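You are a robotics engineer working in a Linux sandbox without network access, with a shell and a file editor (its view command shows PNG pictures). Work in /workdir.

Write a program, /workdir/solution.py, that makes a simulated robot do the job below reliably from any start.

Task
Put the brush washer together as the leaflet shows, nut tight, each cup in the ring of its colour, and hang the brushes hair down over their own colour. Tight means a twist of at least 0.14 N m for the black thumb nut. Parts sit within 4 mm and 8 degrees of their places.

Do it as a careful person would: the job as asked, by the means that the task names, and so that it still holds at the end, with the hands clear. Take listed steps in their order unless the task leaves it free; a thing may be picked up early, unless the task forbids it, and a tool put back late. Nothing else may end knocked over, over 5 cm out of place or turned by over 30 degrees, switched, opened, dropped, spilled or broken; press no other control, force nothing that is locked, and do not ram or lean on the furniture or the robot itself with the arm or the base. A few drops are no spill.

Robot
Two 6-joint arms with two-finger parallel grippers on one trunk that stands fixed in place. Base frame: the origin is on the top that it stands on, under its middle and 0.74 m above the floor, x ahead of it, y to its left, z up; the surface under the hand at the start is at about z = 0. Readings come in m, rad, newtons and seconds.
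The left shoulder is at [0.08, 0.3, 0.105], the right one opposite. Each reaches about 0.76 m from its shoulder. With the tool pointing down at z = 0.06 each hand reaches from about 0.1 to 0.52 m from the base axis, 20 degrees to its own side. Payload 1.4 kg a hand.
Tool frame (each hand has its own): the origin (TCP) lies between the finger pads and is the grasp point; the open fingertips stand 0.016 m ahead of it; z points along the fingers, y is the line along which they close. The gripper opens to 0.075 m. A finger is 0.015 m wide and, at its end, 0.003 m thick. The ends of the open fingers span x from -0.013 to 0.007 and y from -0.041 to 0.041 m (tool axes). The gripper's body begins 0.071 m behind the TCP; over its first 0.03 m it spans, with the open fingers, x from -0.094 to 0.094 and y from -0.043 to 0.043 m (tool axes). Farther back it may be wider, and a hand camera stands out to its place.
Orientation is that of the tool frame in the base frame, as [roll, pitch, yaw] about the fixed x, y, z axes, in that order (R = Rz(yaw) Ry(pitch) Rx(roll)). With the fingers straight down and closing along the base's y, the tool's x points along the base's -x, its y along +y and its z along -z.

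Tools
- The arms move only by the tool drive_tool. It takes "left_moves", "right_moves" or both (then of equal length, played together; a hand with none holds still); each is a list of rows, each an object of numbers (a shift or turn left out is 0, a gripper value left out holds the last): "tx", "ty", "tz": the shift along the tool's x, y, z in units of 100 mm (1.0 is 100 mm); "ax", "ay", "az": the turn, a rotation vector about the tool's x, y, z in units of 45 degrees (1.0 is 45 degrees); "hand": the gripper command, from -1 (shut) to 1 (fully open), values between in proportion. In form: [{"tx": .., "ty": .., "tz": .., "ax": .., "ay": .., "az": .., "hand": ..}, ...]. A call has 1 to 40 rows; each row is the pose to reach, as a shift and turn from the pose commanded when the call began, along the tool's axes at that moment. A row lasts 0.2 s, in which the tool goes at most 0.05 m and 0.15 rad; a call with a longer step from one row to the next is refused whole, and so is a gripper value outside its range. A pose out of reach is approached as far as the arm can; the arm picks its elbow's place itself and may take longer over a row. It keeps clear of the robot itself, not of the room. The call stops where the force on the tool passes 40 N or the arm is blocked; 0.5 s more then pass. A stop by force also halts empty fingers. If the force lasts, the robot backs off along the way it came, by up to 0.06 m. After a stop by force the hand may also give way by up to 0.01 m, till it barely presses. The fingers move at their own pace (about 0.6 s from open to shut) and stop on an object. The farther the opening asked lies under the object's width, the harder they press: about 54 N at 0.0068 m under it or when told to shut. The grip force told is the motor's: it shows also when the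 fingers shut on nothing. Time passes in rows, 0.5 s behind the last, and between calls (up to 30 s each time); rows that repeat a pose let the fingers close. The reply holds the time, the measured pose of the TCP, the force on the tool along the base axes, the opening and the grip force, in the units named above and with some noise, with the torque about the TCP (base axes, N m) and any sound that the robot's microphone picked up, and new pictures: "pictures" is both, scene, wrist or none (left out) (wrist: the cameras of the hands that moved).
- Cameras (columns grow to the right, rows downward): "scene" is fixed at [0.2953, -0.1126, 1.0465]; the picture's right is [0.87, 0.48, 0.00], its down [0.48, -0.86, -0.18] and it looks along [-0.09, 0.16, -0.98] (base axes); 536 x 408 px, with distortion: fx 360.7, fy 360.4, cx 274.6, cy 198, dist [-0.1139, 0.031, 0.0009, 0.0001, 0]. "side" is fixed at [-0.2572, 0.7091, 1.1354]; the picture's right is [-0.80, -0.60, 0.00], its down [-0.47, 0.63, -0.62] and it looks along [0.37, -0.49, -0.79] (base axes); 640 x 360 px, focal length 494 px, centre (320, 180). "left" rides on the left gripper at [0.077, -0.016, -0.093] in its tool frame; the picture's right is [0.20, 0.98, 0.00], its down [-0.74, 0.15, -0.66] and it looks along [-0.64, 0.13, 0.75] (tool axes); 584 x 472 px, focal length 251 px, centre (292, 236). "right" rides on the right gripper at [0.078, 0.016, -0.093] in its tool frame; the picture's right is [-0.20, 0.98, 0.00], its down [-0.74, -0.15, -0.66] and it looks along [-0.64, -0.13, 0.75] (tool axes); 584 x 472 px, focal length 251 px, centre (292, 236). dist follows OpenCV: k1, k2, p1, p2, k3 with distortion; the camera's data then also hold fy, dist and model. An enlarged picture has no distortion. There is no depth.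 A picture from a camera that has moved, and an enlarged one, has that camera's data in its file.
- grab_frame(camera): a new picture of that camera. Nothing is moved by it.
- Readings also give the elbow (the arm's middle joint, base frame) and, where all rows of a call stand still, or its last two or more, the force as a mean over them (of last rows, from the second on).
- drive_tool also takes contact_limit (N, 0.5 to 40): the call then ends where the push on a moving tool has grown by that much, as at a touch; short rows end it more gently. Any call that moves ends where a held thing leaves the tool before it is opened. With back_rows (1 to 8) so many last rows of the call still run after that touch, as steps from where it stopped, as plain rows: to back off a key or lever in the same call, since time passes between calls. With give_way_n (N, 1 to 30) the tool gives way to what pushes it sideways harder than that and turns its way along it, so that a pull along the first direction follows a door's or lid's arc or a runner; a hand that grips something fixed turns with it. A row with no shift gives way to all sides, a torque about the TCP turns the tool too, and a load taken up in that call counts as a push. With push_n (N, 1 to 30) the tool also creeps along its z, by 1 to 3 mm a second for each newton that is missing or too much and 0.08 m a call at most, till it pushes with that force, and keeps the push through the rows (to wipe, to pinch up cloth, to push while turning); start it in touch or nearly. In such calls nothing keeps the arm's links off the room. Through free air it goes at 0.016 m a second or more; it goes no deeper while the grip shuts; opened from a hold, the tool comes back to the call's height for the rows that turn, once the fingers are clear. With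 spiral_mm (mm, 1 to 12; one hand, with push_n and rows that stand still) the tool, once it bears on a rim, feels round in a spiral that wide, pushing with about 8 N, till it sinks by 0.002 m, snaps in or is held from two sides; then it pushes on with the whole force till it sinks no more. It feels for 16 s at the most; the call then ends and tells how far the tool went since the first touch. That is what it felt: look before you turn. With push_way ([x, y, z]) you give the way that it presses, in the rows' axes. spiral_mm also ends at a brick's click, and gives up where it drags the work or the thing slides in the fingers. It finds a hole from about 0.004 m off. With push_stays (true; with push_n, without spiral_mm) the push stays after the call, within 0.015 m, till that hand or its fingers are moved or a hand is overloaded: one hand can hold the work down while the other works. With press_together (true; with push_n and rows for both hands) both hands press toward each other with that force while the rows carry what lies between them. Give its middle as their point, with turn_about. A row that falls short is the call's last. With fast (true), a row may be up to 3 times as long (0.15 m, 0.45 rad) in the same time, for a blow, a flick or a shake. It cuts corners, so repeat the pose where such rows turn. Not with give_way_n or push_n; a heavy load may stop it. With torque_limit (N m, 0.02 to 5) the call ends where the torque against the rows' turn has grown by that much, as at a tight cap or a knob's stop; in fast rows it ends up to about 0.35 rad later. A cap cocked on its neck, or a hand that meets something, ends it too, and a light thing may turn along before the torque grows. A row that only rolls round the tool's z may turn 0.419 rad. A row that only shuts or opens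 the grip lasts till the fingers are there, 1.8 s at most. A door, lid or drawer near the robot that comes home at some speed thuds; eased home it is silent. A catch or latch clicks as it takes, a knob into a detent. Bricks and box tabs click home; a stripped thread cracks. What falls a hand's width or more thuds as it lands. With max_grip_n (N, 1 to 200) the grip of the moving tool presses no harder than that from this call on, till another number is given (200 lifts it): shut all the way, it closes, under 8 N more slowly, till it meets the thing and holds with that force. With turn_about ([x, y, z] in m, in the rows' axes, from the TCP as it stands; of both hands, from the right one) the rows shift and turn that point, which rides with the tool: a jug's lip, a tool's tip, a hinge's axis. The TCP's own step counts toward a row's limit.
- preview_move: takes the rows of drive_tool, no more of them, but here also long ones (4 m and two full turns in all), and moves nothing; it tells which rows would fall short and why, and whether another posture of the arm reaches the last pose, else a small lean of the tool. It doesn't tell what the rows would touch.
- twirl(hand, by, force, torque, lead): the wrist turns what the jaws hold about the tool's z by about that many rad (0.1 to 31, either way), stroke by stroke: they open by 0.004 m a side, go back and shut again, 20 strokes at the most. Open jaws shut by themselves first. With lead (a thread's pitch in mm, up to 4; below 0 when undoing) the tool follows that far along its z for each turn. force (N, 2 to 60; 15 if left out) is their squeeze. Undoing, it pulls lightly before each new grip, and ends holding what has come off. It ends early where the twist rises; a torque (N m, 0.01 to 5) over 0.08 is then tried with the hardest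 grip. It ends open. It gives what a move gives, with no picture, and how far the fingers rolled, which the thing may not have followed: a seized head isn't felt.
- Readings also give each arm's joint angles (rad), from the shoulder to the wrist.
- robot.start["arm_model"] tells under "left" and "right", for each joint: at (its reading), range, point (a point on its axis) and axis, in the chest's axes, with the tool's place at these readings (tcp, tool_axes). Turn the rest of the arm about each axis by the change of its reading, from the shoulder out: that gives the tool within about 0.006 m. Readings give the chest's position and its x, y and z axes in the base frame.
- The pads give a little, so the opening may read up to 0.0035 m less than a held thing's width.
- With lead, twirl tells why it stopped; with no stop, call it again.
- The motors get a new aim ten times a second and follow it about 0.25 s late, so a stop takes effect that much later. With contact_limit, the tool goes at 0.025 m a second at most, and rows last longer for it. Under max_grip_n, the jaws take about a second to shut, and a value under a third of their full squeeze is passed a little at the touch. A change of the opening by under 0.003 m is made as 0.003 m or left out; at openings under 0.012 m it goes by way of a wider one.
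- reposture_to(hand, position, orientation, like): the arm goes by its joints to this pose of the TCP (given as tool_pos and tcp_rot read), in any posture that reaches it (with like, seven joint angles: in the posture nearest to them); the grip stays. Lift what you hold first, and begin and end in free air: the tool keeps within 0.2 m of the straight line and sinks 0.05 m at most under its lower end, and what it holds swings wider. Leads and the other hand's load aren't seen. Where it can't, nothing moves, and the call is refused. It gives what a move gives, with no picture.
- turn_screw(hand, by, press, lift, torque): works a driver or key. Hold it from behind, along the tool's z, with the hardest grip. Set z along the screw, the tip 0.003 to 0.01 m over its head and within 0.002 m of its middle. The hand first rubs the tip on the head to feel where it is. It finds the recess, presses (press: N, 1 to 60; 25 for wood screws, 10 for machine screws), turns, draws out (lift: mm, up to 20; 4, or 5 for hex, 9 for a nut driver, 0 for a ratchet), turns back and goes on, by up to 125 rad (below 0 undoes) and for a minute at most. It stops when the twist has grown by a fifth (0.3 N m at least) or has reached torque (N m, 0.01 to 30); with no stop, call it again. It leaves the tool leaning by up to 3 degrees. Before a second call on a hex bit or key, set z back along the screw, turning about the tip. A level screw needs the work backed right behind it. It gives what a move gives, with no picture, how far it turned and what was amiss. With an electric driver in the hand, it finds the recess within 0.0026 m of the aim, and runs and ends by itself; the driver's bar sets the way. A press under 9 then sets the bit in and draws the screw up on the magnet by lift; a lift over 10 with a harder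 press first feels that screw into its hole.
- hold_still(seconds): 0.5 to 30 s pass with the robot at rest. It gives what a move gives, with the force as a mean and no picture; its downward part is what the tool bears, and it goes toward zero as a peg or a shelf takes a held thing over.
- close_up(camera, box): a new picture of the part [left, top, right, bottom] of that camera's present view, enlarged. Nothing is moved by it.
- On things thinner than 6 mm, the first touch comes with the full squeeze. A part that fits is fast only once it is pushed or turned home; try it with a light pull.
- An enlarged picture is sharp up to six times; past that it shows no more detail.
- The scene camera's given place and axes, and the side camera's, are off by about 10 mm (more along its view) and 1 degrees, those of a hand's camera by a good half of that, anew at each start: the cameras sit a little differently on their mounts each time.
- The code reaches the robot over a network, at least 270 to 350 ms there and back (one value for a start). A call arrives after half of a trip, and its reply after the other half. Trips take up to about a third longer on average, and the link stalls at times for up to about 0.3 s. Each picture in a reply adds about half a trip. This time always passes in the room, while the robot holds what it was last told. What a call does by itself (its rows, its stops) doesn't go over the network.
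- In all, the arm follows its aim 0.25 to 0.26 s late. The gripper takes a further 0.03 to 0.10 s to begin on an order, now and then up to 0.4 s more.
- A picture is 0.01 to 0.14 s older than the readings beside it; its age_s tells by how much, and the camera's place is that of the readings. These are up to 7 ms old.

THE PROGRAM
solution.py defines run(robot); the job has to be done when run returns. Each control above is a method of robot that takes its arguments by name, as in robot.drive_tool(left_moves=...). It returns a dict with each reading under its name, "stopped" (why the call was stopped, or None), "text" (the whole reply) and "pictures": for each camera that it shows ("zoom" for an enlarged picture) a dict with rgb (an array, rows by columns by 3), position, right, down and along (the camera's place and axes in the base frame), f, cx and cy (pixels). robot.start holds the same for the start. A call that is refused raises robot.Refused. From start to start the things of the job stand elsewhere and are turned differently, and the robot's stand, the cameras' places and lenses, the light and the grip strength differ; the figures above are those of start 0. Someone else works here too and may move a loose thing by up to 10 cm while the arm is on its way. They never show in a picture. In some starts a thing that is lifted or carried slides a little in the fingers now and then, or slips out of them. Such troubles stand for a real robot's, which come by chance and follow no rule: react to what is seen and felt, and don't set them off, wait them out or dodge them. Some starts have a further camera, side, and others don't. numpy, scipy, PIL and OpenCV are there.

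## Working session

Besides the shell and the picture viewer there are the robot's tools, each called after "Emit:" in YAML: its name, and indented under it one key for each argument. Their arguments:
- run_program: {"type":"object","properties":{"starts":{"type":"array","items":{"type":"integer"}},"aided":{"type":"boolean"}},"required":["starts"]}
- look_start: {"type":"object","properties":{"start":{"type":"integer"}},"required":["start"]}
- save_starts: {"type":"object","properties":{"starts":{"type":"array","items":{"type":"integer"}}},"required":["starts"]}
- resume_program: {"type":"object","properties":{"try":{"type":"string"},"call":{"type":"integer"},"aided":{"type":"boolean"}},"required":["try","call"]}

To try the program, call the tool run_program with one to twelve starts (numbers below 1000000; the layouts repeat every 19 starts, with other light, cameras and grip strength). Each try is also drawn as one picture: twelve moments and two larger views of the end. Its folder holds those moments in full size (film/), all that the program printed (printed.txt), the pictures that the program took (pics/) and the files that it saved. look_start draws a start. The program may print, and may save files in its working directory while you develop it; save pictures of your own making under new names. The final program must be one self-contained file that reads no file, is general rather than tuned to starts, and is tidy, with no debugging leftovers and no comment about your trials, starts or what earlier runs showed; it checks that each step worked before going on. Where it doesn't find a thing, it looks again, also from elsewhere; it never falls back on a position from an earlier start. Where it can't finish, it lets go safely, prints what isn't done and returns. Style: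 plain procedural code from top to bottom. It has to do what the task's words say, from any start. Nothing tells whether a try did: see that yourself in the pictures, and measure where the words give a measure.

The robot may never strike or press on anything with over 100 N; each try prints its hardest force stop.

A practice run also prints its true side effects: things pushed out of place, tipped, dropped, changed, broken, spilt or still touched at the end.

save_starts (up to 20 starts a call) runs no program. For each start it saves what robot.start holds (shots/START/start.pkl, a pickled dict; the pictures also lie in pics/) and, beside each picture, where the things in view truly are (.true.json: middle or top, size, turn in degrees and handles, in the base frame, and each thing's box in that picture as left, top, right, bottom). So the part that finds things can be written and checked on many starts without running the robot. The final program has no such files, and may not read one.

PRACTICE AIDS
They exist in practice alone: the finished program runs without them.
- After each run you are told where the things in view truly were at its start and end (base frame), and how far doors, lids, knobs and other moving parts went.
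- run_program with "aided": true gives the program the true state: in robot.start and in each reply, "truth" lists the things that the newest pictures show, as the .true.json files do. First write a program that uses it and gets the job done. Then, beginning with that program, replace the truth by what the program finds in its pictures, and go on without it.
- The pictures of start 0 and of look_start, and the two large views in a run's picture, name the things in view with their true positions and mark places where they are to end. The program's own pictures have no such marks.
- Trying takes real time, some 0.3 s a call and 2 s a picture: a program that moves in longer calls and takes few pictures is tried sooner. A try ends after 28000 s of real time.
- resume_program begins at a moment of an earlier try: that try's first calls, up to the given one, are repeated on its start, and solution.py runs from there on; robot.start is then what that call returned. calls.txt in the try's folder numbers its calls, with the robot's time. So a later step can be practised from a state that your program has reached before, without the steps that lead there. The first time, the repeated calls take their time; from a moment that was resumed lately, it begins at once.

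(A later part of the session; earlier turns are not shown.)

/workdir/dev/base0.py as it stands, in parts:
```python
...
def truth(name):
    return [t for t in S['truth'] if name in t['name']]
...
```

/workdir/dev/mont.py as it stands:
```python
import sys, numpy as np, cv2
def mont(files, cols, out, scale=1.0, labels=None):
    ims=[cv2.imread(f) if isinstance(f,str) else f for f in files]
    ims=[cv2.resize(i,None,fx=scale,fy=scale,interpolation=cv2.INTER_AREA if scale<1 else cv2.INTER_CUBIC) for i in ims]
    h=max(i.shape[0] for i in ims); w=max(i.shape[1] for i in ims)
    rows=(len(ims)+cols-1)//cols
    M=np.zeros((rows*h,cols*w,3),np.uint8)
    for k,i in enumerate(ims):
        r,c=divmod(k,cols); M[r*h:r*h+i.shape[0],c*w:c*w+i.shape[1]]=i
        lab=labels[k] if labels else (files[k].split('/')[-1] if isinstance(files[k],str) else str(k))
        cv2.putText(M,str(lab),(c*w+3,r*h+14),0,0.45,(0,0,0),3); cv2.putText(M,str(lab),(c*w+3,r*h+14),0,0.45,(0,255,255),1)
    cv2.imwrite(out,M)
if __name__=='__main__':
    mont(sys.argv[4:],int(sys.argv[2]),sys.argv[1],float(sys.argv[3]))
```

View /workdir/runs/026_start5/film.png

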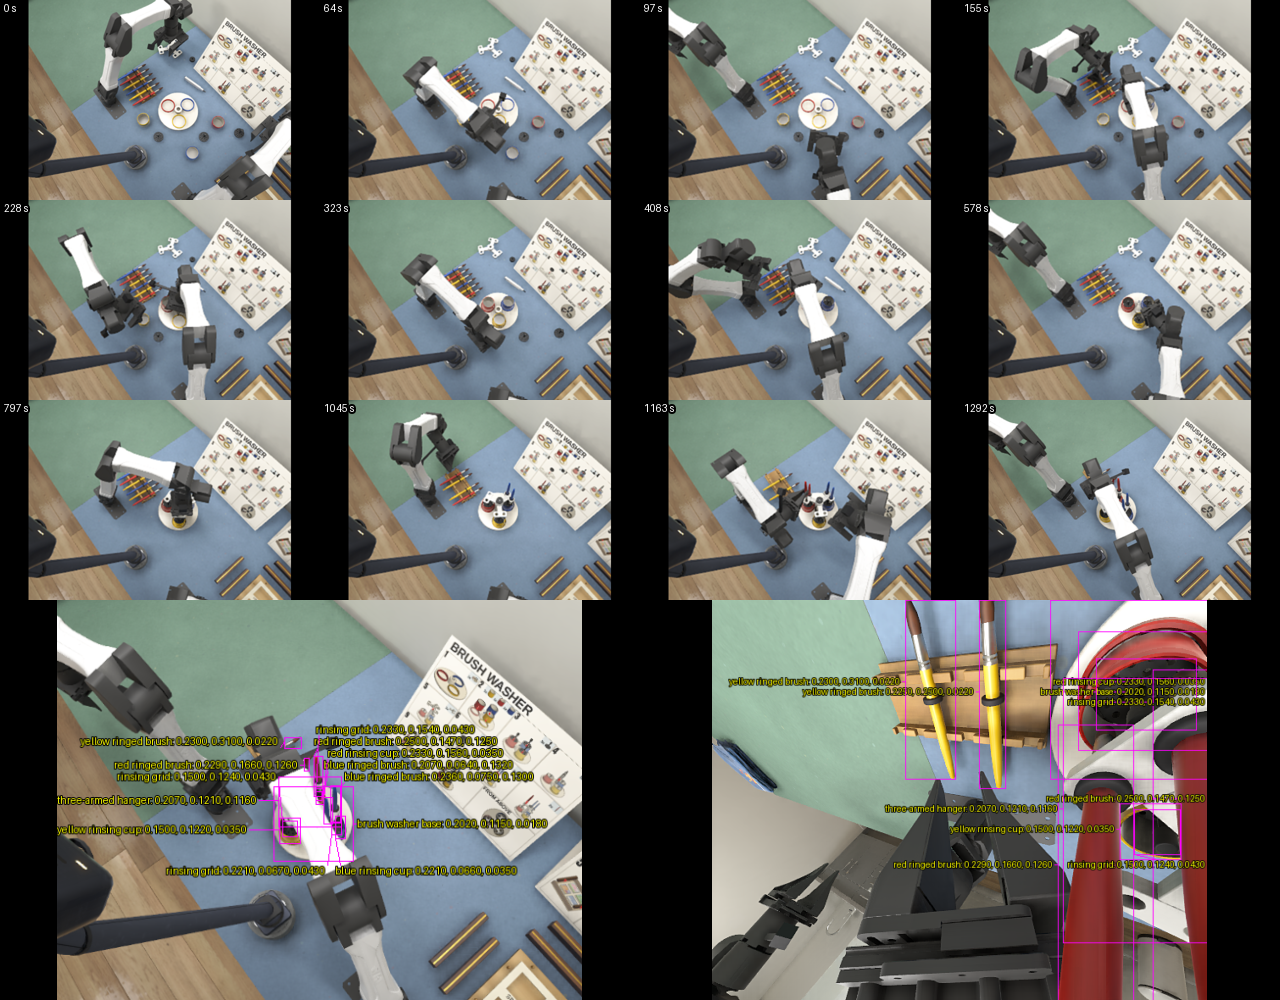

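```bash
cd /workdir; cat > dev/tl.py <<'EOF'
import json,sys
last={}
for l in open(f'/workdir/runs/{sys.argv[1]}/truth.txt'):
    n,T=json.loads(l)
    for t in T:
        if sys.argv[2] in t['name'] and n>=int(sys.argv[3]):
            v=(t['centre'],t['yaw'],t['tilt'])
            if v not in last.setdefault(t['name'],[]): print(n,t['name'],v); last[t['name']]=last[t['name']][-(1 if 'brush'==t['name'][-5:] else 0) or len(last[t['name']]):]+[v]
EOF
python3 dev/tl.py 026_start5 base 0; awk '/^\[46[0-9] |^\[47[0-9] |^\[48[0-3] /' runs/026_start5/log.txt | cut -c1-330; awk '/^(481|48[5-9]|49[0-9]|50[0-4]) /{print; getline; print; getline; print}' runs/026_start5/replies.txt | cut -c1-260 | grep -v "^ *$" | head -70
```

```text
1 brush washer base ([0.279, 0.049, 0.018], -96.0, 0)
486 brush washer base ([0.202, 0.115, 0.018], -158.0, 0)
[461 1151s cpu122] watcher 68 0.52
[463 1156s cpu122] watched 0.74 [ 2.3  2.7 -4.4  0.2 -0.3  0.1]
[463 1156s cpu123] watcher 74 0.42
[465 1160s cpu123] watched 0.78 [ 0.8  1.5 -3.6 -0.6 -0.4  0.2]
[465 1160s cpu123] held second red brush 2 0.90 [ 1.8  2.6  2.1 -0.5  1.4  0. ] rel[2.4 0.1 2.6] tilt0 mytilt 0.96
[465 1160s cpu123] checked hanger 2 0.77 [ 1.2 -0.6  0.3  3.5] rel[ 1.5 -0.9  1.3] tilt2
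[465 1160s cpu123] over second red brush [  0.7  -3.4 -15.2   0.1  -1.    3.3]
[467 1163s cpu124] watched 0.74 [-0.3 -1.5 -3.5 -0.6 -0.3  0.2]
[467 1163s cpu124] watcher 71 0.50
[469 1168s cpu124] watched 0.74 [ 4.9  0.3 -4.2 -0.7 -0.3 -0.2]
[469 1168s cpu124] held second red brush 2 0.89 [-1.1 -2.4 -0.   1.   0.2 -0. ] rel[1.9 0.8 2.5] tilt1 mytilt 1.03
[469 1168s cpu125] checked hanger 2 0.91 [-0.2 -0.6  0.3  0.1] rel[ 1.3 -1.5  1.6] tilt2
[469 1168s cpu125] over second red brush [ 1.2 -1.8 -0.   0.   1.   0.2]
[471 1170s cpu125] watched 0.74 [ 5.8  3.4 -4.5  0.2 -0.8  0.1]
[471 1170s cpu126] watcher 61 0.51
[473 1174s cpu126] watched 0.76 [ 2.2  0.5 -2.4 -0.4 -0.4 -0.1]
[473 1174s cpu126] held second red brush 2 0.80 [-0.3 -0.6 -0.8 -0.  -0.2 -0. ] rel[2.3 1.9 2.6] tilt0 mytilt 0.16
[473 1174s cpu127] checked hanger 2 0.72 [-0.  -0.3  0.3  0.5] rel[ 1.3 -1.8  1.9] tilt2
[473 1174s cpu127] over second red brush [ 1.4 -1.5  1.5  0.1 -0.1  0.6]
[475 1179s cpu127] twist -4.14
[479 1186s cpu127] lowered second red brush [-0.3  0.4 -2. ] [0.1 1.4 1.8]
[481 1189s cpu127]   stop left None F [1.2 0.9 0.6] lag [-151.5  113.6 -128.9  373.5  -96.5 -390.3] ["left hand out of reach, approached as far as the arm can: row 1 (row 1: the arm would meet the robot's body; short by 0.006 m and 0.0 rad)"]
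[482 1189s cpu127] seen base 0.65 moved [-1.4  0.4 -1.3] [ 0.2  0.1 -0.5] err[-2.  -1.  -2.4] tilt0
[483 1189s cpu127] watched 0.81 [ 3.7  0.5 -0.7 -0.5 -0.6  0.4]
[483 1189s cpu127] checked second red brush 2 0.84 [-1.8 -1.5 -1.2  2.8] rel[ 1.9 -0.4  2.4] tilt2
[483 1189s cpu127] MARK fit in the first yellow brush
481 drive_tool {'left_moves': 5} 
 clock: 1188.7
left_tool_pos: [0.2307, 0.0809, 0.1453]
485 reposture_to {'hand': 'left', 'position': [0.23049999999999998, 0.08059999999999987, 0.14560000000000023], 'like': [1.574, 0.194, 0.0, 2.286, 1.112, 2.883, -1.152], 'orientation': [-2.9579999999999993, -1.335000000000001, -0.07700000000000151]} 
 clock: 1198.1
left_tool_pos: [0.2308, 0.0808, 0.1456]
486 drive_tool {'left_moves': 40} 
 clock: 1209.2
left_tool_pos: [0.103, 0.5487, 0.1676]
487 drive_tool {'left_moves': 12} 
 clock: 1212.5
left_tool_pos: [-0.0255, 0.595, 0.1748]
488 drive_tool {'right_moves': 40} 
 clock: 1222.3
left_tool_pos: [-0.0255, 0.5953, 0.1751]
489 drive_tool {'right_moves': 7} 
 clock: 1224.6
left_tool_pos: [-0.0256, 0.5954, 0.1752]
490 close_up {'camera': 'right', 'box': [59.60681045294373, 0.0, 478.8115749771805, 338.8093302319174]} 
 1.39 times; it has an f, cx and cy of its own
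491 drive_tool {'right_moves': 40} 
492 drive_tool {'right_moves': 5} 
 clock: 1237.1
left_tool_pos: [-0.0258, 0.5957, 0.1756]
493 drive_tool {'left_moves': 21} 
 clock: 1242.2
left_tool_pos: [0.2214, 0.2574, 0.0913]
494 close_up {'camera': 'left', 'box': [70.21723382469787, 0.0, 547.6648557184467, 385.8823245442627]} 
 1.22 times; it has an f, cx and cy of its own
495 drive_tool {'left_moves': 3} 
496 drive_tool {'left_moves': 8} 
 clock: 1246.8
left_tool_pos: [0.2159, 0.2523, 0.0307]
497 drive_tool {'left_moves': 2, 'max_grip_n': 30} 
 clock: 1248.5
left_tool_pos: [0.2156, 0.2523, 0.0307]
498 drive_tool {'left_moves': 2, 'max_grip_n': 200} 
 clock: 1249.9
left_tool_pos: [0.2155, 0.2526, 0.0295]
499 drive_tool {'left_moves': 9} 
 clock: 1252.6
left_tool_pos: [0.2169, 0.2508, 0.0969]
500 drive_tool {'left_moves': 21} 
 clock: 1257.9
left_tool_pos: [-0.028, 0.5948, 0.1737]
501 drive_tool {'right_moves': 40} 
 clock: 1267.2
left_tool_pos: [-0.0284, 0.5953, 0.1741]
502 drive_tool {'right_moves': 6} 
 clock: 1269.4
left_tool_pos: [-0.0284, 0.5953, 0.1742]
503 reposture_to {'hand': 'right', 'position': [0.22610000000000008, 0.21859999999999996, 0.11620000000000007], 'like': [1.288, 0.634, 0.0, 1.119, 0.927, 1.405, -1.742], 'orientation': [-2.6579999999999995, 0.07000000000000006, -0.05400000000000005]} 
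 clock: 1270.7
left_tool_pos: [-0.0283, 0.5953, 0.1742]
504 drive_tool {'right_moves': 3} 
 clock: 1272.2
left_tool_pos: [-0.0283, 0.5953, 0.1742]
```

```bash
cd /workdir; for s in 1 2 4 6 7 10 11; do echo "== $s"; grep -B2 "TROUBLE.*not got" runs/026_start$s/log.txt | grep -v "^--\|TROUBLE" | cut -c1-170; grep "TROUBLE" runs/026_start$s/log.txt | grep -v "not got" | cut -c1-120 | head -5; done; echo; grep -h "gripped.*brush" runs/026_*/log.txt | awk '{for(i=1;i<=NF;i++) if($i=="left"||$i=="right") printf "%s ", $(i+1)}'
```

```text
== 1
[118 301s cpu42] TROUBLE grid for the blue cup the grid for the blue cup is not where it was
[547 1354s cpu150] TROUBLE left there is no free way to the pose
[548 1370s cpu159] TROUBLE left there is no free way to the pose
== 2
[486 1198s cpu115] seen first yellow brush 0.99 moved [-2.1 -2.1 -0.7] [ 0.4  0.1 -0. ] err[-1.8 -0.7 -0.8] tilt90
[489 1204s cpu115] gripped first yellow brush left 14.80 [ 0.2 -1.   1.2  0.1  0.4 -0. ] tilt/lean [ 10.2 -12. ]
[493 1212s cpu115] seen first yellow brush 0.92 moved [ 1.  -0.5 -0.6] [ 0.4  0.7 -0. ] err[-0.9  0.8 -0.9] tilt90
[496 1218s cpu115] gripped first yellow brush left 16.70 [ 1.6  1.3  1.1 -0.2  0.5  0.2] tilt/lean [18.6 24. ]
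== 4
[449 1131s cpu115] seen first blue brush 0.98 moved [-4.1  1.6  0.4] [-0.1 -0.2 -0. ] err[-4.9 -3.   0.3] tilt90
[452 1137s cpu115] gripped first blue brush left 17.20 [ 0.7 -0.9  1.2  0.2  0.5 -0. ] tilt/lean [ 19.4 -12. ]
[456 1145s cpu116] seen first blue brush 0.94 moved [-0.3 -0.4 -1.3] [ 0.5  0.3 -0. ] err[-6.3 -0.8 -0.2] tilt90
[461 1153s cpu116] gripped first blue brush left 14.70 [ 0.6  2.3  0.2 -0.6  0.1  0.4] tilt/lean [ 9.7 24. ]
[196 468s cpu51] TROUBLE grid for the red cup the grid for the red cup does not go into its seat
[199 471s cpu52] TROUBLE grid for the red cup the washer is not where it was
[204 493s cpu54] TROUBLE grid for the red cup the washer is not where it was
[233 582s cpu64] TROUBLE grid for the red cup the grid for the red cup has slipped out of the fingers
[497 1243s cpu133] TROUBLE first blue brush the washer is not where it was
== 6
[583 1344s cpu119] seen second yellow brush 0.96 moved [-1.   3.1 -4.7] [-0.2  0.5  0. ] err[ 0.8  1.8 -6.1] tilt90
[586 1350s cpu119] gripped second yellow brush left 17.40 [ 0.9 -0.4  1.8  0.5  0.3  0. ] tilt/lean [-15.2   0. ]
== 7
[457 1099s cpu114] seen first red brush 0.96 moved [-1.2 -0.4 -1. ] [ 0.3  0.1 -0. ] err[-0.6 -0.1 -1.1] tilt90
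[460 1105s cpu114] gripped first red brush left 15.60 [ 1.6 -0.4  1.   0.2  0.6 -0.5] tilt/lean [10.3 -0. ]
[464 1111s cpu114] seen first red brush 0.96 moved [ 0.1 -0.1 -0.2] [ 0.1 -0.2  0. ] err[-0.4 -0.5 -1.2] tilt90
[467 1117s cpu114] gripped first red brush left 16.00 [ 1.4 -1.1  1.4  0.2  0.4 -0.3] tilt/lean [10.1  0. ]
[471 1123s cpu115] seen first red brush 0.95 moved [ 0.1 -0.2  0.2] [-0.1 -0.1  0. ] err[-0.2  0.3 -1.2] tilt90
[474 1130s cpu115] gripped first red brush left 16.00 [ 1.1  0.8  0.8 -0.1  0.4  0.1] tilt/lean [9.9 0. ]
[47 122s cpu27] TROUBLE blue cup the blue cup is not where it was
[415 1007s cpu100] TROUBLE second blue brush the second blue brush is not where it was
== 10
[229 494s cpu58] TROUBLE post there is no place to lay the post down
[229 494s cpu58] TROUBLE post there is no place to lay the post down
[229 494s cpu58] TROUBLE post there is no place to lay the post down
[229 494s cpu58] TROUBLE post there is no place to lay the post down
[229 494s cpu58] TROUBLE post there is no place to lay the post down
== 11

9.80 10.20 10.10 10.10 10.20 10.20 10.10 10.10 10.10 10.10 10.10 10.10 10.10 10.10 10.10 10.10 14.80 16.70 10.10 9.90 10.10 17.20 14.70 10.30 9.90 9.90 10.10 10.30 10.30 10.30 14.60 10.10 10.20 10.20 10.20 10.10 17.40 10.20 10.10 10.10 15.60 16.00 16.00 10.10 10.10 10.10 10.10 10.10 
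```

```bash
cd /workdir; grep -B8 -m1 "TROUBLE" runs/026_start10/log.txt | cut -c1-170; tail -22 runs/026_start1/log.txt | cut -c1-250; cat dev/p4.py dev/p8.py; ls runs/026_start10 | tail -5
```

```text
[219 462s cpu57] watched 0.83 [ 2.3 -3.9  1.  -1.2 -0.4 -0.7]
[219 462s cpu57] checked grid for the yellow cup 2 0.73 [0.5 1.3 0.2 0.9] rel[-1.3 -0.2 -0.1] tilt0
[219 462s cpu57] MARK fit in the post
[219 462s cpu58] route left 20 3
[224 485s cpu58] seen post 0.86 moved [-0.1  1.5  0.7] [ 0.1 -0.1  0. ] err[ 0.6 -3.2  1.4] tilt90
[227 492s cpu58] gripped post left 17.60 [-1.   0.6  3.1 -0.3  0.1 -0.4] tilt/lean [10.1 -0. ]
[229 494s cpu58] held post 1 0.93 [-0.8 -0.4 -1.8  0.2 -0.3 -0.1] rel[ 1.6 -1.6  1.2] tilt91 mytilt 90.62
[229 494s cpu58] MARK holding post
[229 494s cpu58] TROUBLE post there is no place to lay the post down
[528 1323s cpu139] over second yellow brush [  1.4   2.2 -18.1   0.2   1.5   3.2]
[530 1326s cpu139] watched 0.73 [-1.2 -2.9 -2.3 -0.1  0.3  0.6]
[530 1326s cpu139] watcher 60 0.60
[532 1330s cpu139] watched 0.72 [ 0.5  1.2 -1.9  0.2 -0.1  0.2]
[532 1330s cpu139] held second yellow brush 2 0.77 [-0.2 -0.4 -0.2  0.  -0.  -0. ] rel[-0.9 -1.   1.9] tilt0 mytilt 0.37
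[532 1330s cpu140] checked hanger 2 0.86 [-0.2  0.9 -0.3 -3. ] rel[ 0.1 -1.   0.8] tilt0
[532 1330s cpu140] over second yellow brush [-2.9 -1.2  0.7  0.4 -0.  -3.1]
[534 1332s cpu140] watched 0.73 [ 0.7  1.7 -1.9  0.3 -0.1  0.1]
[534 1332s cpu140] watcher 67 0.59
[536 1337s cpu140] watched 0.69 [-0.5 -2.2 -2.6  0.2  0.1  0.1]
[536 1337s cpu141] held second yellow brush 2 0.75 [-0.9 -1.5  0.9  0.1 -0.3  0. ] rel[-0.2 -0.5  1.9] tilt1 mytilt 0.32
[536 1337s cpu141] checked hanger 2 0.86 [ 0.2  0.5  0.1 -0. ] rel[ 0.2 -0.5  0.9] tilt0
[536 1337s cpu141] over second yellow brush [ 1.8 -0.3 -2.6 -0.3 -0.  -0.1]
[538 1342s cpu141] twist -0.07
[542 1349s cpu141] lowered second yellow brush [ 0.6 -1.4 -2.2] [ 0.1 -0.1  1.8]
[544 1352s cpu141]   stop left None F [1.  1.1 0.1] lag [-111.7  102.2 -119.8  394.9  -19.6 -391.3] ["left hand out of reach, approached as far as the arm can: row 3 (row 3: the arm would meet the robot's body; short by 0.009 m and 0.017 rad)"]
[545 1352s cpu141] seen base 0.74 moved [-2.3 -2.7 -3.8] [-0.2  0.1  0.4] err[-2.8 -2.8 -4.5] tilt0
[546 1352s cpu142] watched 0.74 [ 2.4  1.3  1.7  0.3  0.  -0.2]
[546 1352s cpu142] checked second yellow brush 2 0.74 [ 0.7  0.2 -1.1  0.7] rel[0.1 0.7 0.9] tilt0
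[547 1354s cpu150] TROUBLE left there is no free way to the pose
[548 1370s cpu159] TROUBLE left there is no free way to the pose
[548 1370s cpu159] finished
from lib import *
import lib
exec(open('/workdir/src/6_job.py').read(),lib.__dict__)
from lib import *
lib.dev_note=lambda *a,**k: None
class R: start=pickle.load(open('/workdir/shots/0/start.pkl','rb'))
LX=[.52,.50,.52,.545,.505,.50,.535,.56,.53,.55,.535,.525]
def setup(s):
    THINGS.clear(); start_up(R); TR=truths(s)
    for h in HANDS: ARMS[h]['q']=RESTS[h]
    for n,t in THINGS.items():
        k=next((k for k,u in TR.items() if (u['kind'],u['colour'])==(t['kind'],t['colour'])),None)
        if k: t['pose']=TR.pop(k)['pose']
    THINGS['leaflet']['pose']=frame(p=[LX[s] if s<12 else .53,0,0]); note_rack(); note_area()
if __name__=='__main__':
  for s in map(int,sys.argv[1:]):
    setup(s)
    for n,t in THINGS.items():
        if not t['host']: continue
        S=seat_of(n)
        if t['kind']=='brush':
            poses,tilts=grasp_poses('brush',t['pose']); G=np.linalg.inv(poses)@t['pose']
            pick=rating('left',poses,(0,.025,HOVER),.024,[n])
            seat=[np.array([best_seat_pose(h,n,S,g)[0] for g in G]) for h in HANDS]
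            f=lambda a:' '.join(''.join('.' if x<=0 else str(min(9,int(x*10))) for x in r) for r in a.reshape(2,-1,2).transpose(0,2,1).reshape(4,-1))
            print(s,n,(S[:2,3]*1000).round(),'cam to', ['handle' if g[0,2]>0 else 'tip' for g in G[[14,48]]]); print('  pick ',f(pick)); print('  left ',f(seat[0])); print('  right',f(seat[1]))
        t.update(pose=S,seated=True)
from p4 import *
for s in map(int,sys.argv[1:]):
    setup(s); out=[]; t0=time.time()
    for n,t in THINGS.items():
        if not t['host']: continue
        S=seat_of(n); sc,h,g=best_grasp(n,t['pose'],S)
        if h is None:
            sc,h,g=best_grasp(n,t['pose'],None); out.append(f'[{t["kind"]} relay {sc*99:.0f}]')
        else:
            T=t['pose']@np.linalg.inv(g); out.append(f'{t["kind"][0]}{h[0].upper()}{sc*99:.0f}'+(f'({np.arcsin(T[2,0])/DEG:.0f},{np.arcsin(T[2,1])/DEG:.0f})' if t['kind']=='brush' else ''))
        t.update(pose=S,seated=True)
    print(s,' '.join(out),'%.0fs'%(time.time()-t0),flush=True)
v0219_check0_grid_for_the_yellow_cup.jpg
v0219_check1_grid_for_the_yellow_cup.jpg
v0224_seen_post.jpg
v0229_held0_post.jpg
v0229_trouble.jpg
```

View /workdir/runs/026_start10/film.png

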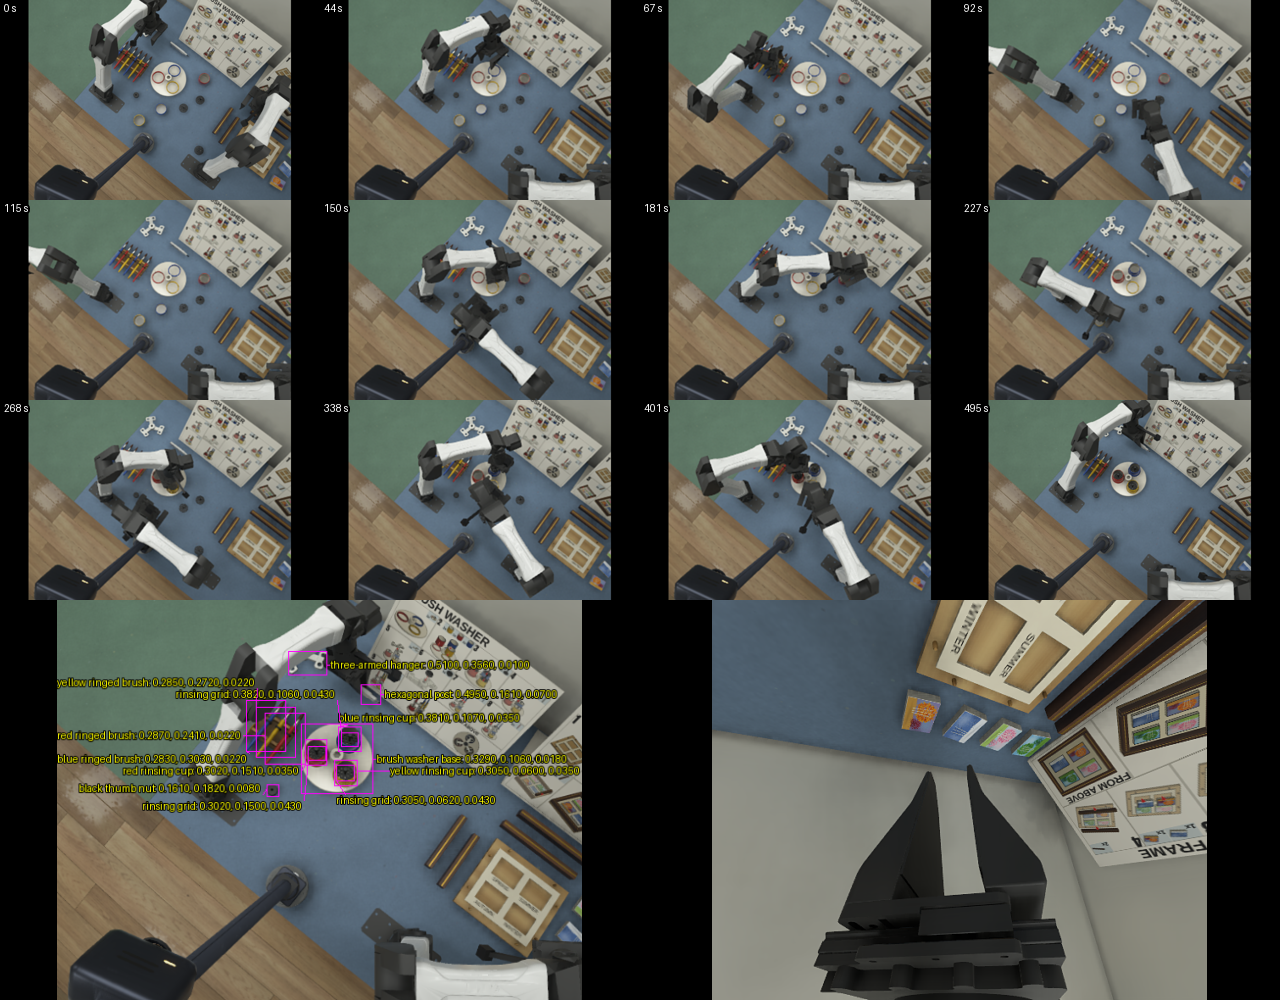

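```bash
cd /workdir; python3 dev/tl.py 026_start7 "blue rinsing cup" 0 | head -3; python3 dev/tl.py 026_start7 "blue ringed" 0 | head -12; grep -A3 "TROUBLE.*not where" runs/026_start7/log.txt runs/026_start1/log.txt -h| cut -c1-150; for s in 1 2 5 6 7 10 11; do echo "$s: $(grep blocked runs/026_start$s/log.txt | sed 's/.*blocked //; s/ [-0-9].*//' | sort | uniq -c | tr '\n' ';')"; done; grep -h "seen.*moved" runs/026_*/log.txt | awk -F'moved \\[' '{split($2,a," "); if (a[1]^2+a[2]^2>400) print}' | cut -c1-140; python3 dev/mont.py /tmp/m.jpg 3 0.8 runs/026_start7/v0047_trouble.jpg runs/026_start7/v0415_trouble.jpg runs/026_start1/v0118_trouble.jpg
```

```text
1 blue rinsing cup ([0.176, 0.102, 0.023], 146.0, 0)
40 blue rinsing cup ([0.108, 0.061, 0.023], 145.0, 0)
54 blue rinsing cup ([0.108, 0.063, 0.023], 146.0, 0)
1 blue ringed brush ([0.212, 0.407, 0.022], -76.0, 90)
1 blue ringed brush ([0.19, 0.497, 0.022], -76.0, 90)
366 blue ringed brush ([0.212, 0.408, 0.022], -76.0, 90)
366 blue ringed brush ([0.19, 0.498, 0.022], -76.0, 90)
367 blue ringed brush ([0.208, 0.435, 0.082], -76.0, 90)
367 blue ringed brush ([0.19, 0.497, 0.022], -76.0, 90)
368 blue ringed brush ([0.207, 0.435, 0.082], -76.0, 90)
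369 blue ringed brush ([0.378, 0.183, 0.219], -26.0, 0)
369 blue ringed brush ([0.19, 0.497, 0.022], -76.0, 90)
372 blue ringed brush ([0.379, 0.183, 0.219], -26.0, 0)
374 blue ringed brush ([0.377, 0.173, 0.207], -29.0, 1)
374 blue ringed brush ([0.19, 0.497, 0.022], -76.0, 90)
[47 122s cpu27] TROUBLE blue cup the blue cup is not where it was
[47 122s cpu27] MARK fit in the blue cup
[49 129s cpu28] seen blue cup 1.00 moved [0. 0. 0.] [-0.  0. -0.] err[ 2.8  0.6 -0.5] tilt0
[51 137s cpu28] seen blue cup 0.85 moved [-0.7 -0.8  2. ] [-0.2 -0.   0. ] err[ 2.2 -0.1  1.5] tilt0
--
[415 1007s cpu100] TROUBLE second blue brush the second blue brush is not where it was
[415 1007s cpu101] MARK fit in the second blue brush
[428 1024s cpu103] seen second blue brush 0.90 moved [0. 0. 0.] [-0.  0.  0.] err[  5.    3.8 -12.5] tilt90
[428 1024s cpu104] route left 3 2
--
[118 301s cpu42] TROUBLE grid for the blue cup the grid for the blue cup is not where it was
[118 301s cpu42] MARK fit in the grid for the blue cup
[120 306s cpu43] seen grid for the blue cup 0.82 moved [0. 0. 0.] [ 0. -0. -0.] err[-5.4 -4.4 -0. ] tilt0
[122 312s cpu44] seen grid for the blue cup 0.88 moved [-1.4 -2.8 -6.6] [-0.1 -0.   0. ] err[-6.7 -7.3 -6.6] tilt0
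1:       1 hanger;      2 nut;
2: 
5:       1 hanger;
6:       5 hanger;      3 nut;      4 red cup;
7:       1 grid for the blue cup;      2 hanger;
10:       4 grid for the blue cup;
11:       3 grid for the red cup;      1 grid for the yellow cup;      1 hanger;      5 nut;      1 yellow cup;
[212 519s cpu58] seen grid for the red cup 0.75 moved [ -9.6 -18.2  22.5] [-104.2   42.3  -29.7] err[-3.2 -8.1 -0.8] tilt109
[490 1225s cpu131] seen first yellow brush 0.62 moved [  2.4 -24.5  -7. ] [0.  0.1 0. ] err[ 2.3  8.2 -8. ] tilt90
```

View /tmp/m.jpg

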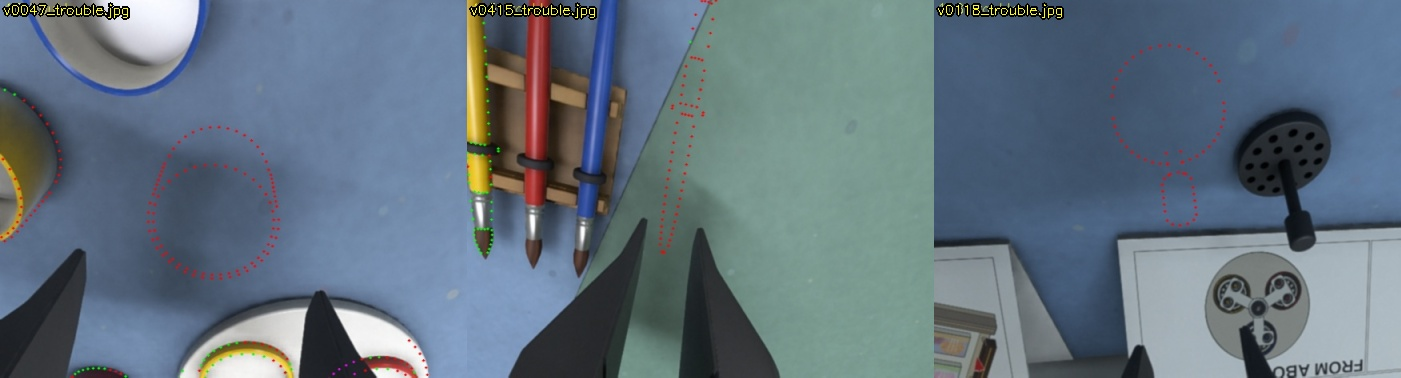

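```bash
cd /workdir; for s in 6 7 10 11; do echo "== $s"; grep -B2 -A1 "blocked" runs/026_start$s/log.txt | grep -v "^--" | sed 's/^\[[0-9]* [0-9]*s cpu[0-9]*\] //; s/for the //' | cut -c1-130; done
```

```text
== 6
held red cup 2 0.50 [-0.2 -0.   0.1  0.  -0.   0. ] rel[0.1 1.4 1.6] tilt1 mytilt 0.19
over red cup [-0.4  1.7 -0.7 -0.1 -0.1  0.2]
blocked red cup -3.00 [-0.2  1.6  3.9] [-1.4 -1.6  1.8]
blocked red cup -3.00 [1.7 2.  2.9] [-1.1 -0.7  3.2]
blocked red cup -3.00 [-0.9  4.1  2.8] [0.4 1.5 2.6]
blocked red cup -3.00 [1.3 2.4 3. ] [0.4 2.  5.3]
lowered red cup [1.1 1.8 2.8] [-0.1  0.2  2. ]
checked post 2 0.76 [ 0.  -0.2  0.  -0.4] rel[-0.4  0.3  0.5] tilt0
over hanger [-0.9 -0.6  0.3  0.4 -0.  -0.1]
blocked hanger 8.00 [ 3.4 -2.2 18.2] [0.9 0.8 4.3]
blocked hanger 8.00 [ 4.5 -1.3 18.1] [-0.1  0.4  4.5]
blocked hanger 8.00 [ 2.8 -0.3 18. ] [1.  0.1 4.9]
blocked hanger 8.00 [ 2.7 -3.9 18.2] [0.1 0.7 4.9]
blocked hanger 8.00 [ 4.3 -0.9 18.3] [ 1.  -0.2  4.2]
lowered hanger [-1.3 -1.5 -0.3] [ 0.9 -0.3  1.7]
checked hanger 2 0.80 [-0.1 -0.3  0.1 -0. ] rel[0.8 1.  0.6] tilt0
over nut [-1.4 -0.9  1.6  1.1  0.3  0.3]
blocked nut -3.00 [ 0.8 -0.5  4.7] [ 0.5 -0.5  4.2]
blocked nut -3.00 [ 2.9 -2.   5.1] [ 1.8 -1.2  5.2]
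blocked nut -3.00 [-0.1  0.4  4.6] [ 1.3 -0.8  5.1]
lowered nut [-0.6  0.3 -0.9] [ 0.6 -0.7  4.6]
== 7
held grid blue cup 2 0.58 [-0.8 -0.3 -0.7 -0.1 -1.2 -0. ] rel[0.6 0.3 0.5] tilt2 mytilt 1.26
over grid blue cup [-1.6  0.5  1.7 -0.7  1.   0.1]
blocked grid blue cup -3.00 [-0.5  0.2  2.9] [0.3 0.6 5.8]
lowered grid blue cup [ 0.4  0.3 -0.3] [0.3 0.7 4.4]
checked post 2 0.88 [-0.1  0.  -0.1 -0.2] rel[ 0.5 -0.5  0.1] tilt0
over hanger [-0.2  0.4  0.1  0.1 -0.  -0.6]
blocked hanger 8.00 [ 3.1 -0.8 18.8] [0.  0.3 4.8]
blocked hanger 8.00 [ 4.7 -0.7 18.9] [-1.5 -0.2  3.1]
lowered hanger [ 0.9 -0.5  0.1] [-0.7  0.7  2.9]
== 10
held grid blue cup 2 0.62 [-0.5 -0.3 -0.2 -0.1  0.3  0. ] rel[-0.2 -1.3  0.3] tilt1 mytilt 0.17
over grid blue cup [-1.1 -1.6 -2.5 -0.1  0.1  0.2]
blocked grid blue cup 33.00 [ 0.7 -3.3 40.5] [ 1.4 -1.6  4.8]
blocked grid blue cup 33.00 [ 4.9 -1.6 40. ] [ 1.7 -0.5  4.7]
blocked grid blue cup 33.00 [-0.6 -0.4 40.8] [ 1.1 -1.1  5.4]
blocked grid blue cup 33.00 [ 1.7 -4.2 40.1] [ 1.3 -1.   5. ]
lowered grid blue cup [ 0.3  0.6 -0.2] [-0.5 -0.3  3.9]
== 11
held yellow cup 2 0.75 [-0.9 -0.6  0.5  0.   0.6 -0. ] rel[ 1.1 -0.2 -0.6] tilt1 mytilt 1.01
over yellow cup [ 0.3  0.8  2.2  1.  -0.1 -0.4]
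blocked yellow cup -3.00 [ 0.2 -0.5  3.2] [1.8 2.6 3.7]
lowered yellow cup [ 0.7 -0.5  2.6] [0.2 0.9 4.4]
held grid red cup 1 0.73 [ 0.1 -0.  -0.1  0.1 -0.1  0. ] rel[ 2.1  1.7 -0.3] tilt1 mytilt 0.23
over grid red cup [ 1.6  0.8  2.1  0.1 -0.2 -0.1]
blocked grid red cup 33.00 [-0.3 -0.5 39.2] [0.6 2.6 5.4]
blocked grid red cup 33.00 [-0.4 -0.4 39.1] [0.8 2.1 3.6]
blocked grid red cup 33.00 [-1.6  0.  38.9] [0.9 0.8 4.7]
lowered grid red cup [-0.8 -0.  -0.8] [ 0.9 -0.2  1.2]
held grid yellow cup 2 0.50 [-1.   0.5 -1.1  0.3 -1.7  0. ] rel[ 0.7  1.5 -0.8] tilt2 mytilt 1.86
over grid yellow cup [ 0.8 -1.5  2.4 -1.6  0.9 -0.8]
blocked grid yellow cup 33.00 [ 0.3  1.5 41.8] [ 0.8 -1.2  2.1]
lowered grid yellow cup [1.3 0.5 0.4] [ 0.3 -1.5  6. ]
checked post 2 0.85 [ 0.1  0.  -0.   0.1] rel[ 1.   0.5 -0.3] tilt0
over hanger [ 1.5 -0.7  0.7 -0.3 -0.2  0.2]
blocked hanger 8.00 [ 1.8  0.3 18.3] [-1.6  0.1  7.2]
lowered hanger [ 1.5 -0.1  0.2] [-0.8 -1.4  2.3]
checked hanger 2 0.87 [-0.1 -0.2  0.  -0.1] rel[ 1.3 -1.1  0.1] tilt0
over nut [-0.2 -1.6 -0.4  0.   0.  -0.6]
blocked nut -3.00 [2.2 2.6 5.6] [-1.2  0.3  2.2]
blocked nut -3.00 [2.4 3.5 5.8] [1.2 2.1 3.4]
blocked nut -3.00 [-0.6  4.1  5.9] [1.2 2.  3.9]
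blocked nut -3.00 [2.3 1.  5.4] [1.1 1.9 3.4]
blocked nut -3.00 [1.9 5.2 5.1] [-0.1 -1.4  3.8]
lowered nut [-1.  -0.3  0.5] [2.4 2.7 3. ]
```

```bash
cd /workdir; cat > dev/moved.py <<'EOF'
import json,sys,glob,re,numpy as np,os
for run in sorted(glob.glob('/workdir/runs/'+sys.argv[1])):
    if not os.path.exists(run+'/truth.txt'): continue
    L=[json.loads(l) for l in open(run+'/truth.txt')]; seen={}; out=[]
    log=open(run+'/log.txt').read().split('\n')
    for n,T in L:
        for t in T:
            c=np.array(t['centre']); S=seen.setdefault(t['name'],[])
            rest=abs(c[2]-{'base':.018,'cup':.0225,'grid':.027,'post':.008,'hanger':.01,'nut':.008,'brush':.022}[t['name'].split()[-1]])<.0016
            if not rest: continue
            if n>13 and S and min(np.linalg.norm(c-s) for s in S)>.012:
                m=[l for l in log if 'MARK' in l and int(l[1:].split()[0])<n]
                out.append(f"{n} {t['name']} {c[:2]} ({m[-1].split('MARK')[1] if m else 'prep'})")
            S.append(c)
    print(run[-11:],L[-1][0],out[:4])
EOF
python3 dev/moved.py "0[12]*"
```

```text
/011_start0 105 []
/011_start1 114 ['44 blue rinsing cup [ 0.318 -0.124] ( begin blue cup)', '45 blue rinsing cup [ 0.318 -0.143] ( begin blue cup)']
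/012_start0 174 ['106 blue ringed brush [0.293 0.409] ( begin grid for the blue cup)', '106 rinsing grid [ 0.289 -0.131] ( begin grid for the blue cup)', '106 red ringed brush [0.297 0.378] ( begin grid for the blue cup)', '106 rinsing grid [ 0.487 -0.177] ( begin grid for the blue cup)']
/013_start0 229 ['106 blue ringed brush [0.293 0.409] ( begin grid for the blue cup)', '106 rinsing grid [ 0.289 -0.131] ( begin grid for the blue cup)', '106 red ringed brush [0.297 0.378] ( begin grid for the blue cup)', '106 rinsing grid [ 0.487 -0.177] ( begin grid for the blue cup)']
/014_start0 229 ['159 rinsing grid [ 0.114 -0.05 ] ( begin grid for the red cup)']
/014_start1 231 []
/014_start3 151 ['55 blue rinsing cup [0.23  0.002] ( begin blue cup)', '68 blue rinsing cup [0.171 0.06 ] ( begin blue cup)', '82 blue rinsing cup [0.321 0.058] ( begin blue cup)', '121 blue rinsing cup [ 0.171 -0.002] ( begin blue cup)']
/015_start0 49 []
/015_start1 135 ['47 hexagonal post [0.452 0.159] ( begin post)', '48 hexagonal post [0.46  0.174] ( begin post)']
/015_start3 167 ['111 black thumb nut [ 0.268 -0.083] ( begin nut)']
/015_start6 59 ['55 hexagonal post [0.442 0.291] ( begin post)']
/016_start1 160 ['136 blue ringed brush [0.323 0.396] (prep)', '136 rinsing grid [ 0.232 -0.087] (prep)', '136 red ringed brush [0.318 0.366] (prep)', '136 rinsing grid [ 0.4   -0.187] (prep)']
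/017_start1 151 ['136 blue ringed brush [0.323 0.396] (prep)', '136 rinsing grid [ 0.232 -0.087] (prep)', '136 red ringed brush [0.318 0.366] (prep)', '136 rinsing grid [ 0.4   -0.187] (prep)']
/018_start1 171 ['136 blue ringed brush [0.323 0.396] (prep)', '136 rinsing grid [ 0.232 -0.087] (prep)', '136 red ringed brush [0.318 0.366] (prep)', '136 rinsing grid [ 0.4   -0.187] (prep)']
/019_start1 250 ['136 blue ringed brush [0.323 0.396] (prep)', '136 rinsing grid [ 0.232 -0.087] (prep)', '136 red ringed brush [0.318 0.366] (prep)', '136 rinsing grid [ 0.4   -0.187] (prep)']
/020_start1 268 ['217 blue ringed brush [0.323 0.396] (prep)', '217 rinsing grid [ 0.232 -0.087] (prep)', '217 red ringed brush [0.318 0.366] (prep)', '217 rinsing grid [ 0.4   -0.187] (prep)']
021_start13 43 []
/021_start2 47 []
/021_start4 46 []
/021_start5 48 []
/021_start7 45 []
/021_start8 47 []
/022_start0 291 []
/022_start2 109 ['96 yellow rinsing cup [0.152 0.122] ( holding yellow cup)']
/022_start3 176 []
/022_start5 92 []
/023_start0 476 []
/023_start3 576 ['26 brush washer base [0.311 0.144] (prep)', '355 three-armed hanger [ 0.247 -0.032] ( holding hanger)']
/024_start0 600 ['372 blue ringed brush [0.293 0.409] ( fit in the first blue brush)', '372 red ringed brush [0.297 0.378] ( fit in the first blue brush)', '372 yellow ringed brush [0.301 0.348] ( fit in the first blue brush)']
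/026_start1 548 ['117 rinsing grid [ 0.425 -0.141] ( fit in the grid for the blue cup)', '118 rinsing grid [ 0.433 -0.125] ( fit in the grid for the blue cup)', '207 hexagonal post [ 0.347 -0.061] ( holding post)']
026_start10 229 []
026_start11 567 ['208 hexagonal post [ 0.212 -0.069] ( holding post)']
/026_start2 589 ['212 hexagonal post [ 0.309 -0.05 ] ( holding post)', '507 yellow ringed brush [0.421 0.245] ( holding first yellow brush)']
/026_start4 571 ['225 rinsing grid [0.437 0.192] ( holding grid for the red cup)', '473 blue ringed brush [0.403 0.249] ( holding first blue brush)']
/026_start5 518 ['486 brush washer base [0.202 0.115] ( fit in the first yellow brush)', '486 yellow ringed brush [0.225 0.249] ( fit in the first yellow brush)', '486 yellow ringed brush [0.23  0.311] ( fit in the first yellow brush)']
/026_start6 627 ['240 hexagonal post [0.222 0.018] ( holding post)']
/026_start7 632 ['40 blue rinsing cup [0.108 0.061] (prep)', '204 hexagonal post [0.454 0.238] ( holding post)']
```

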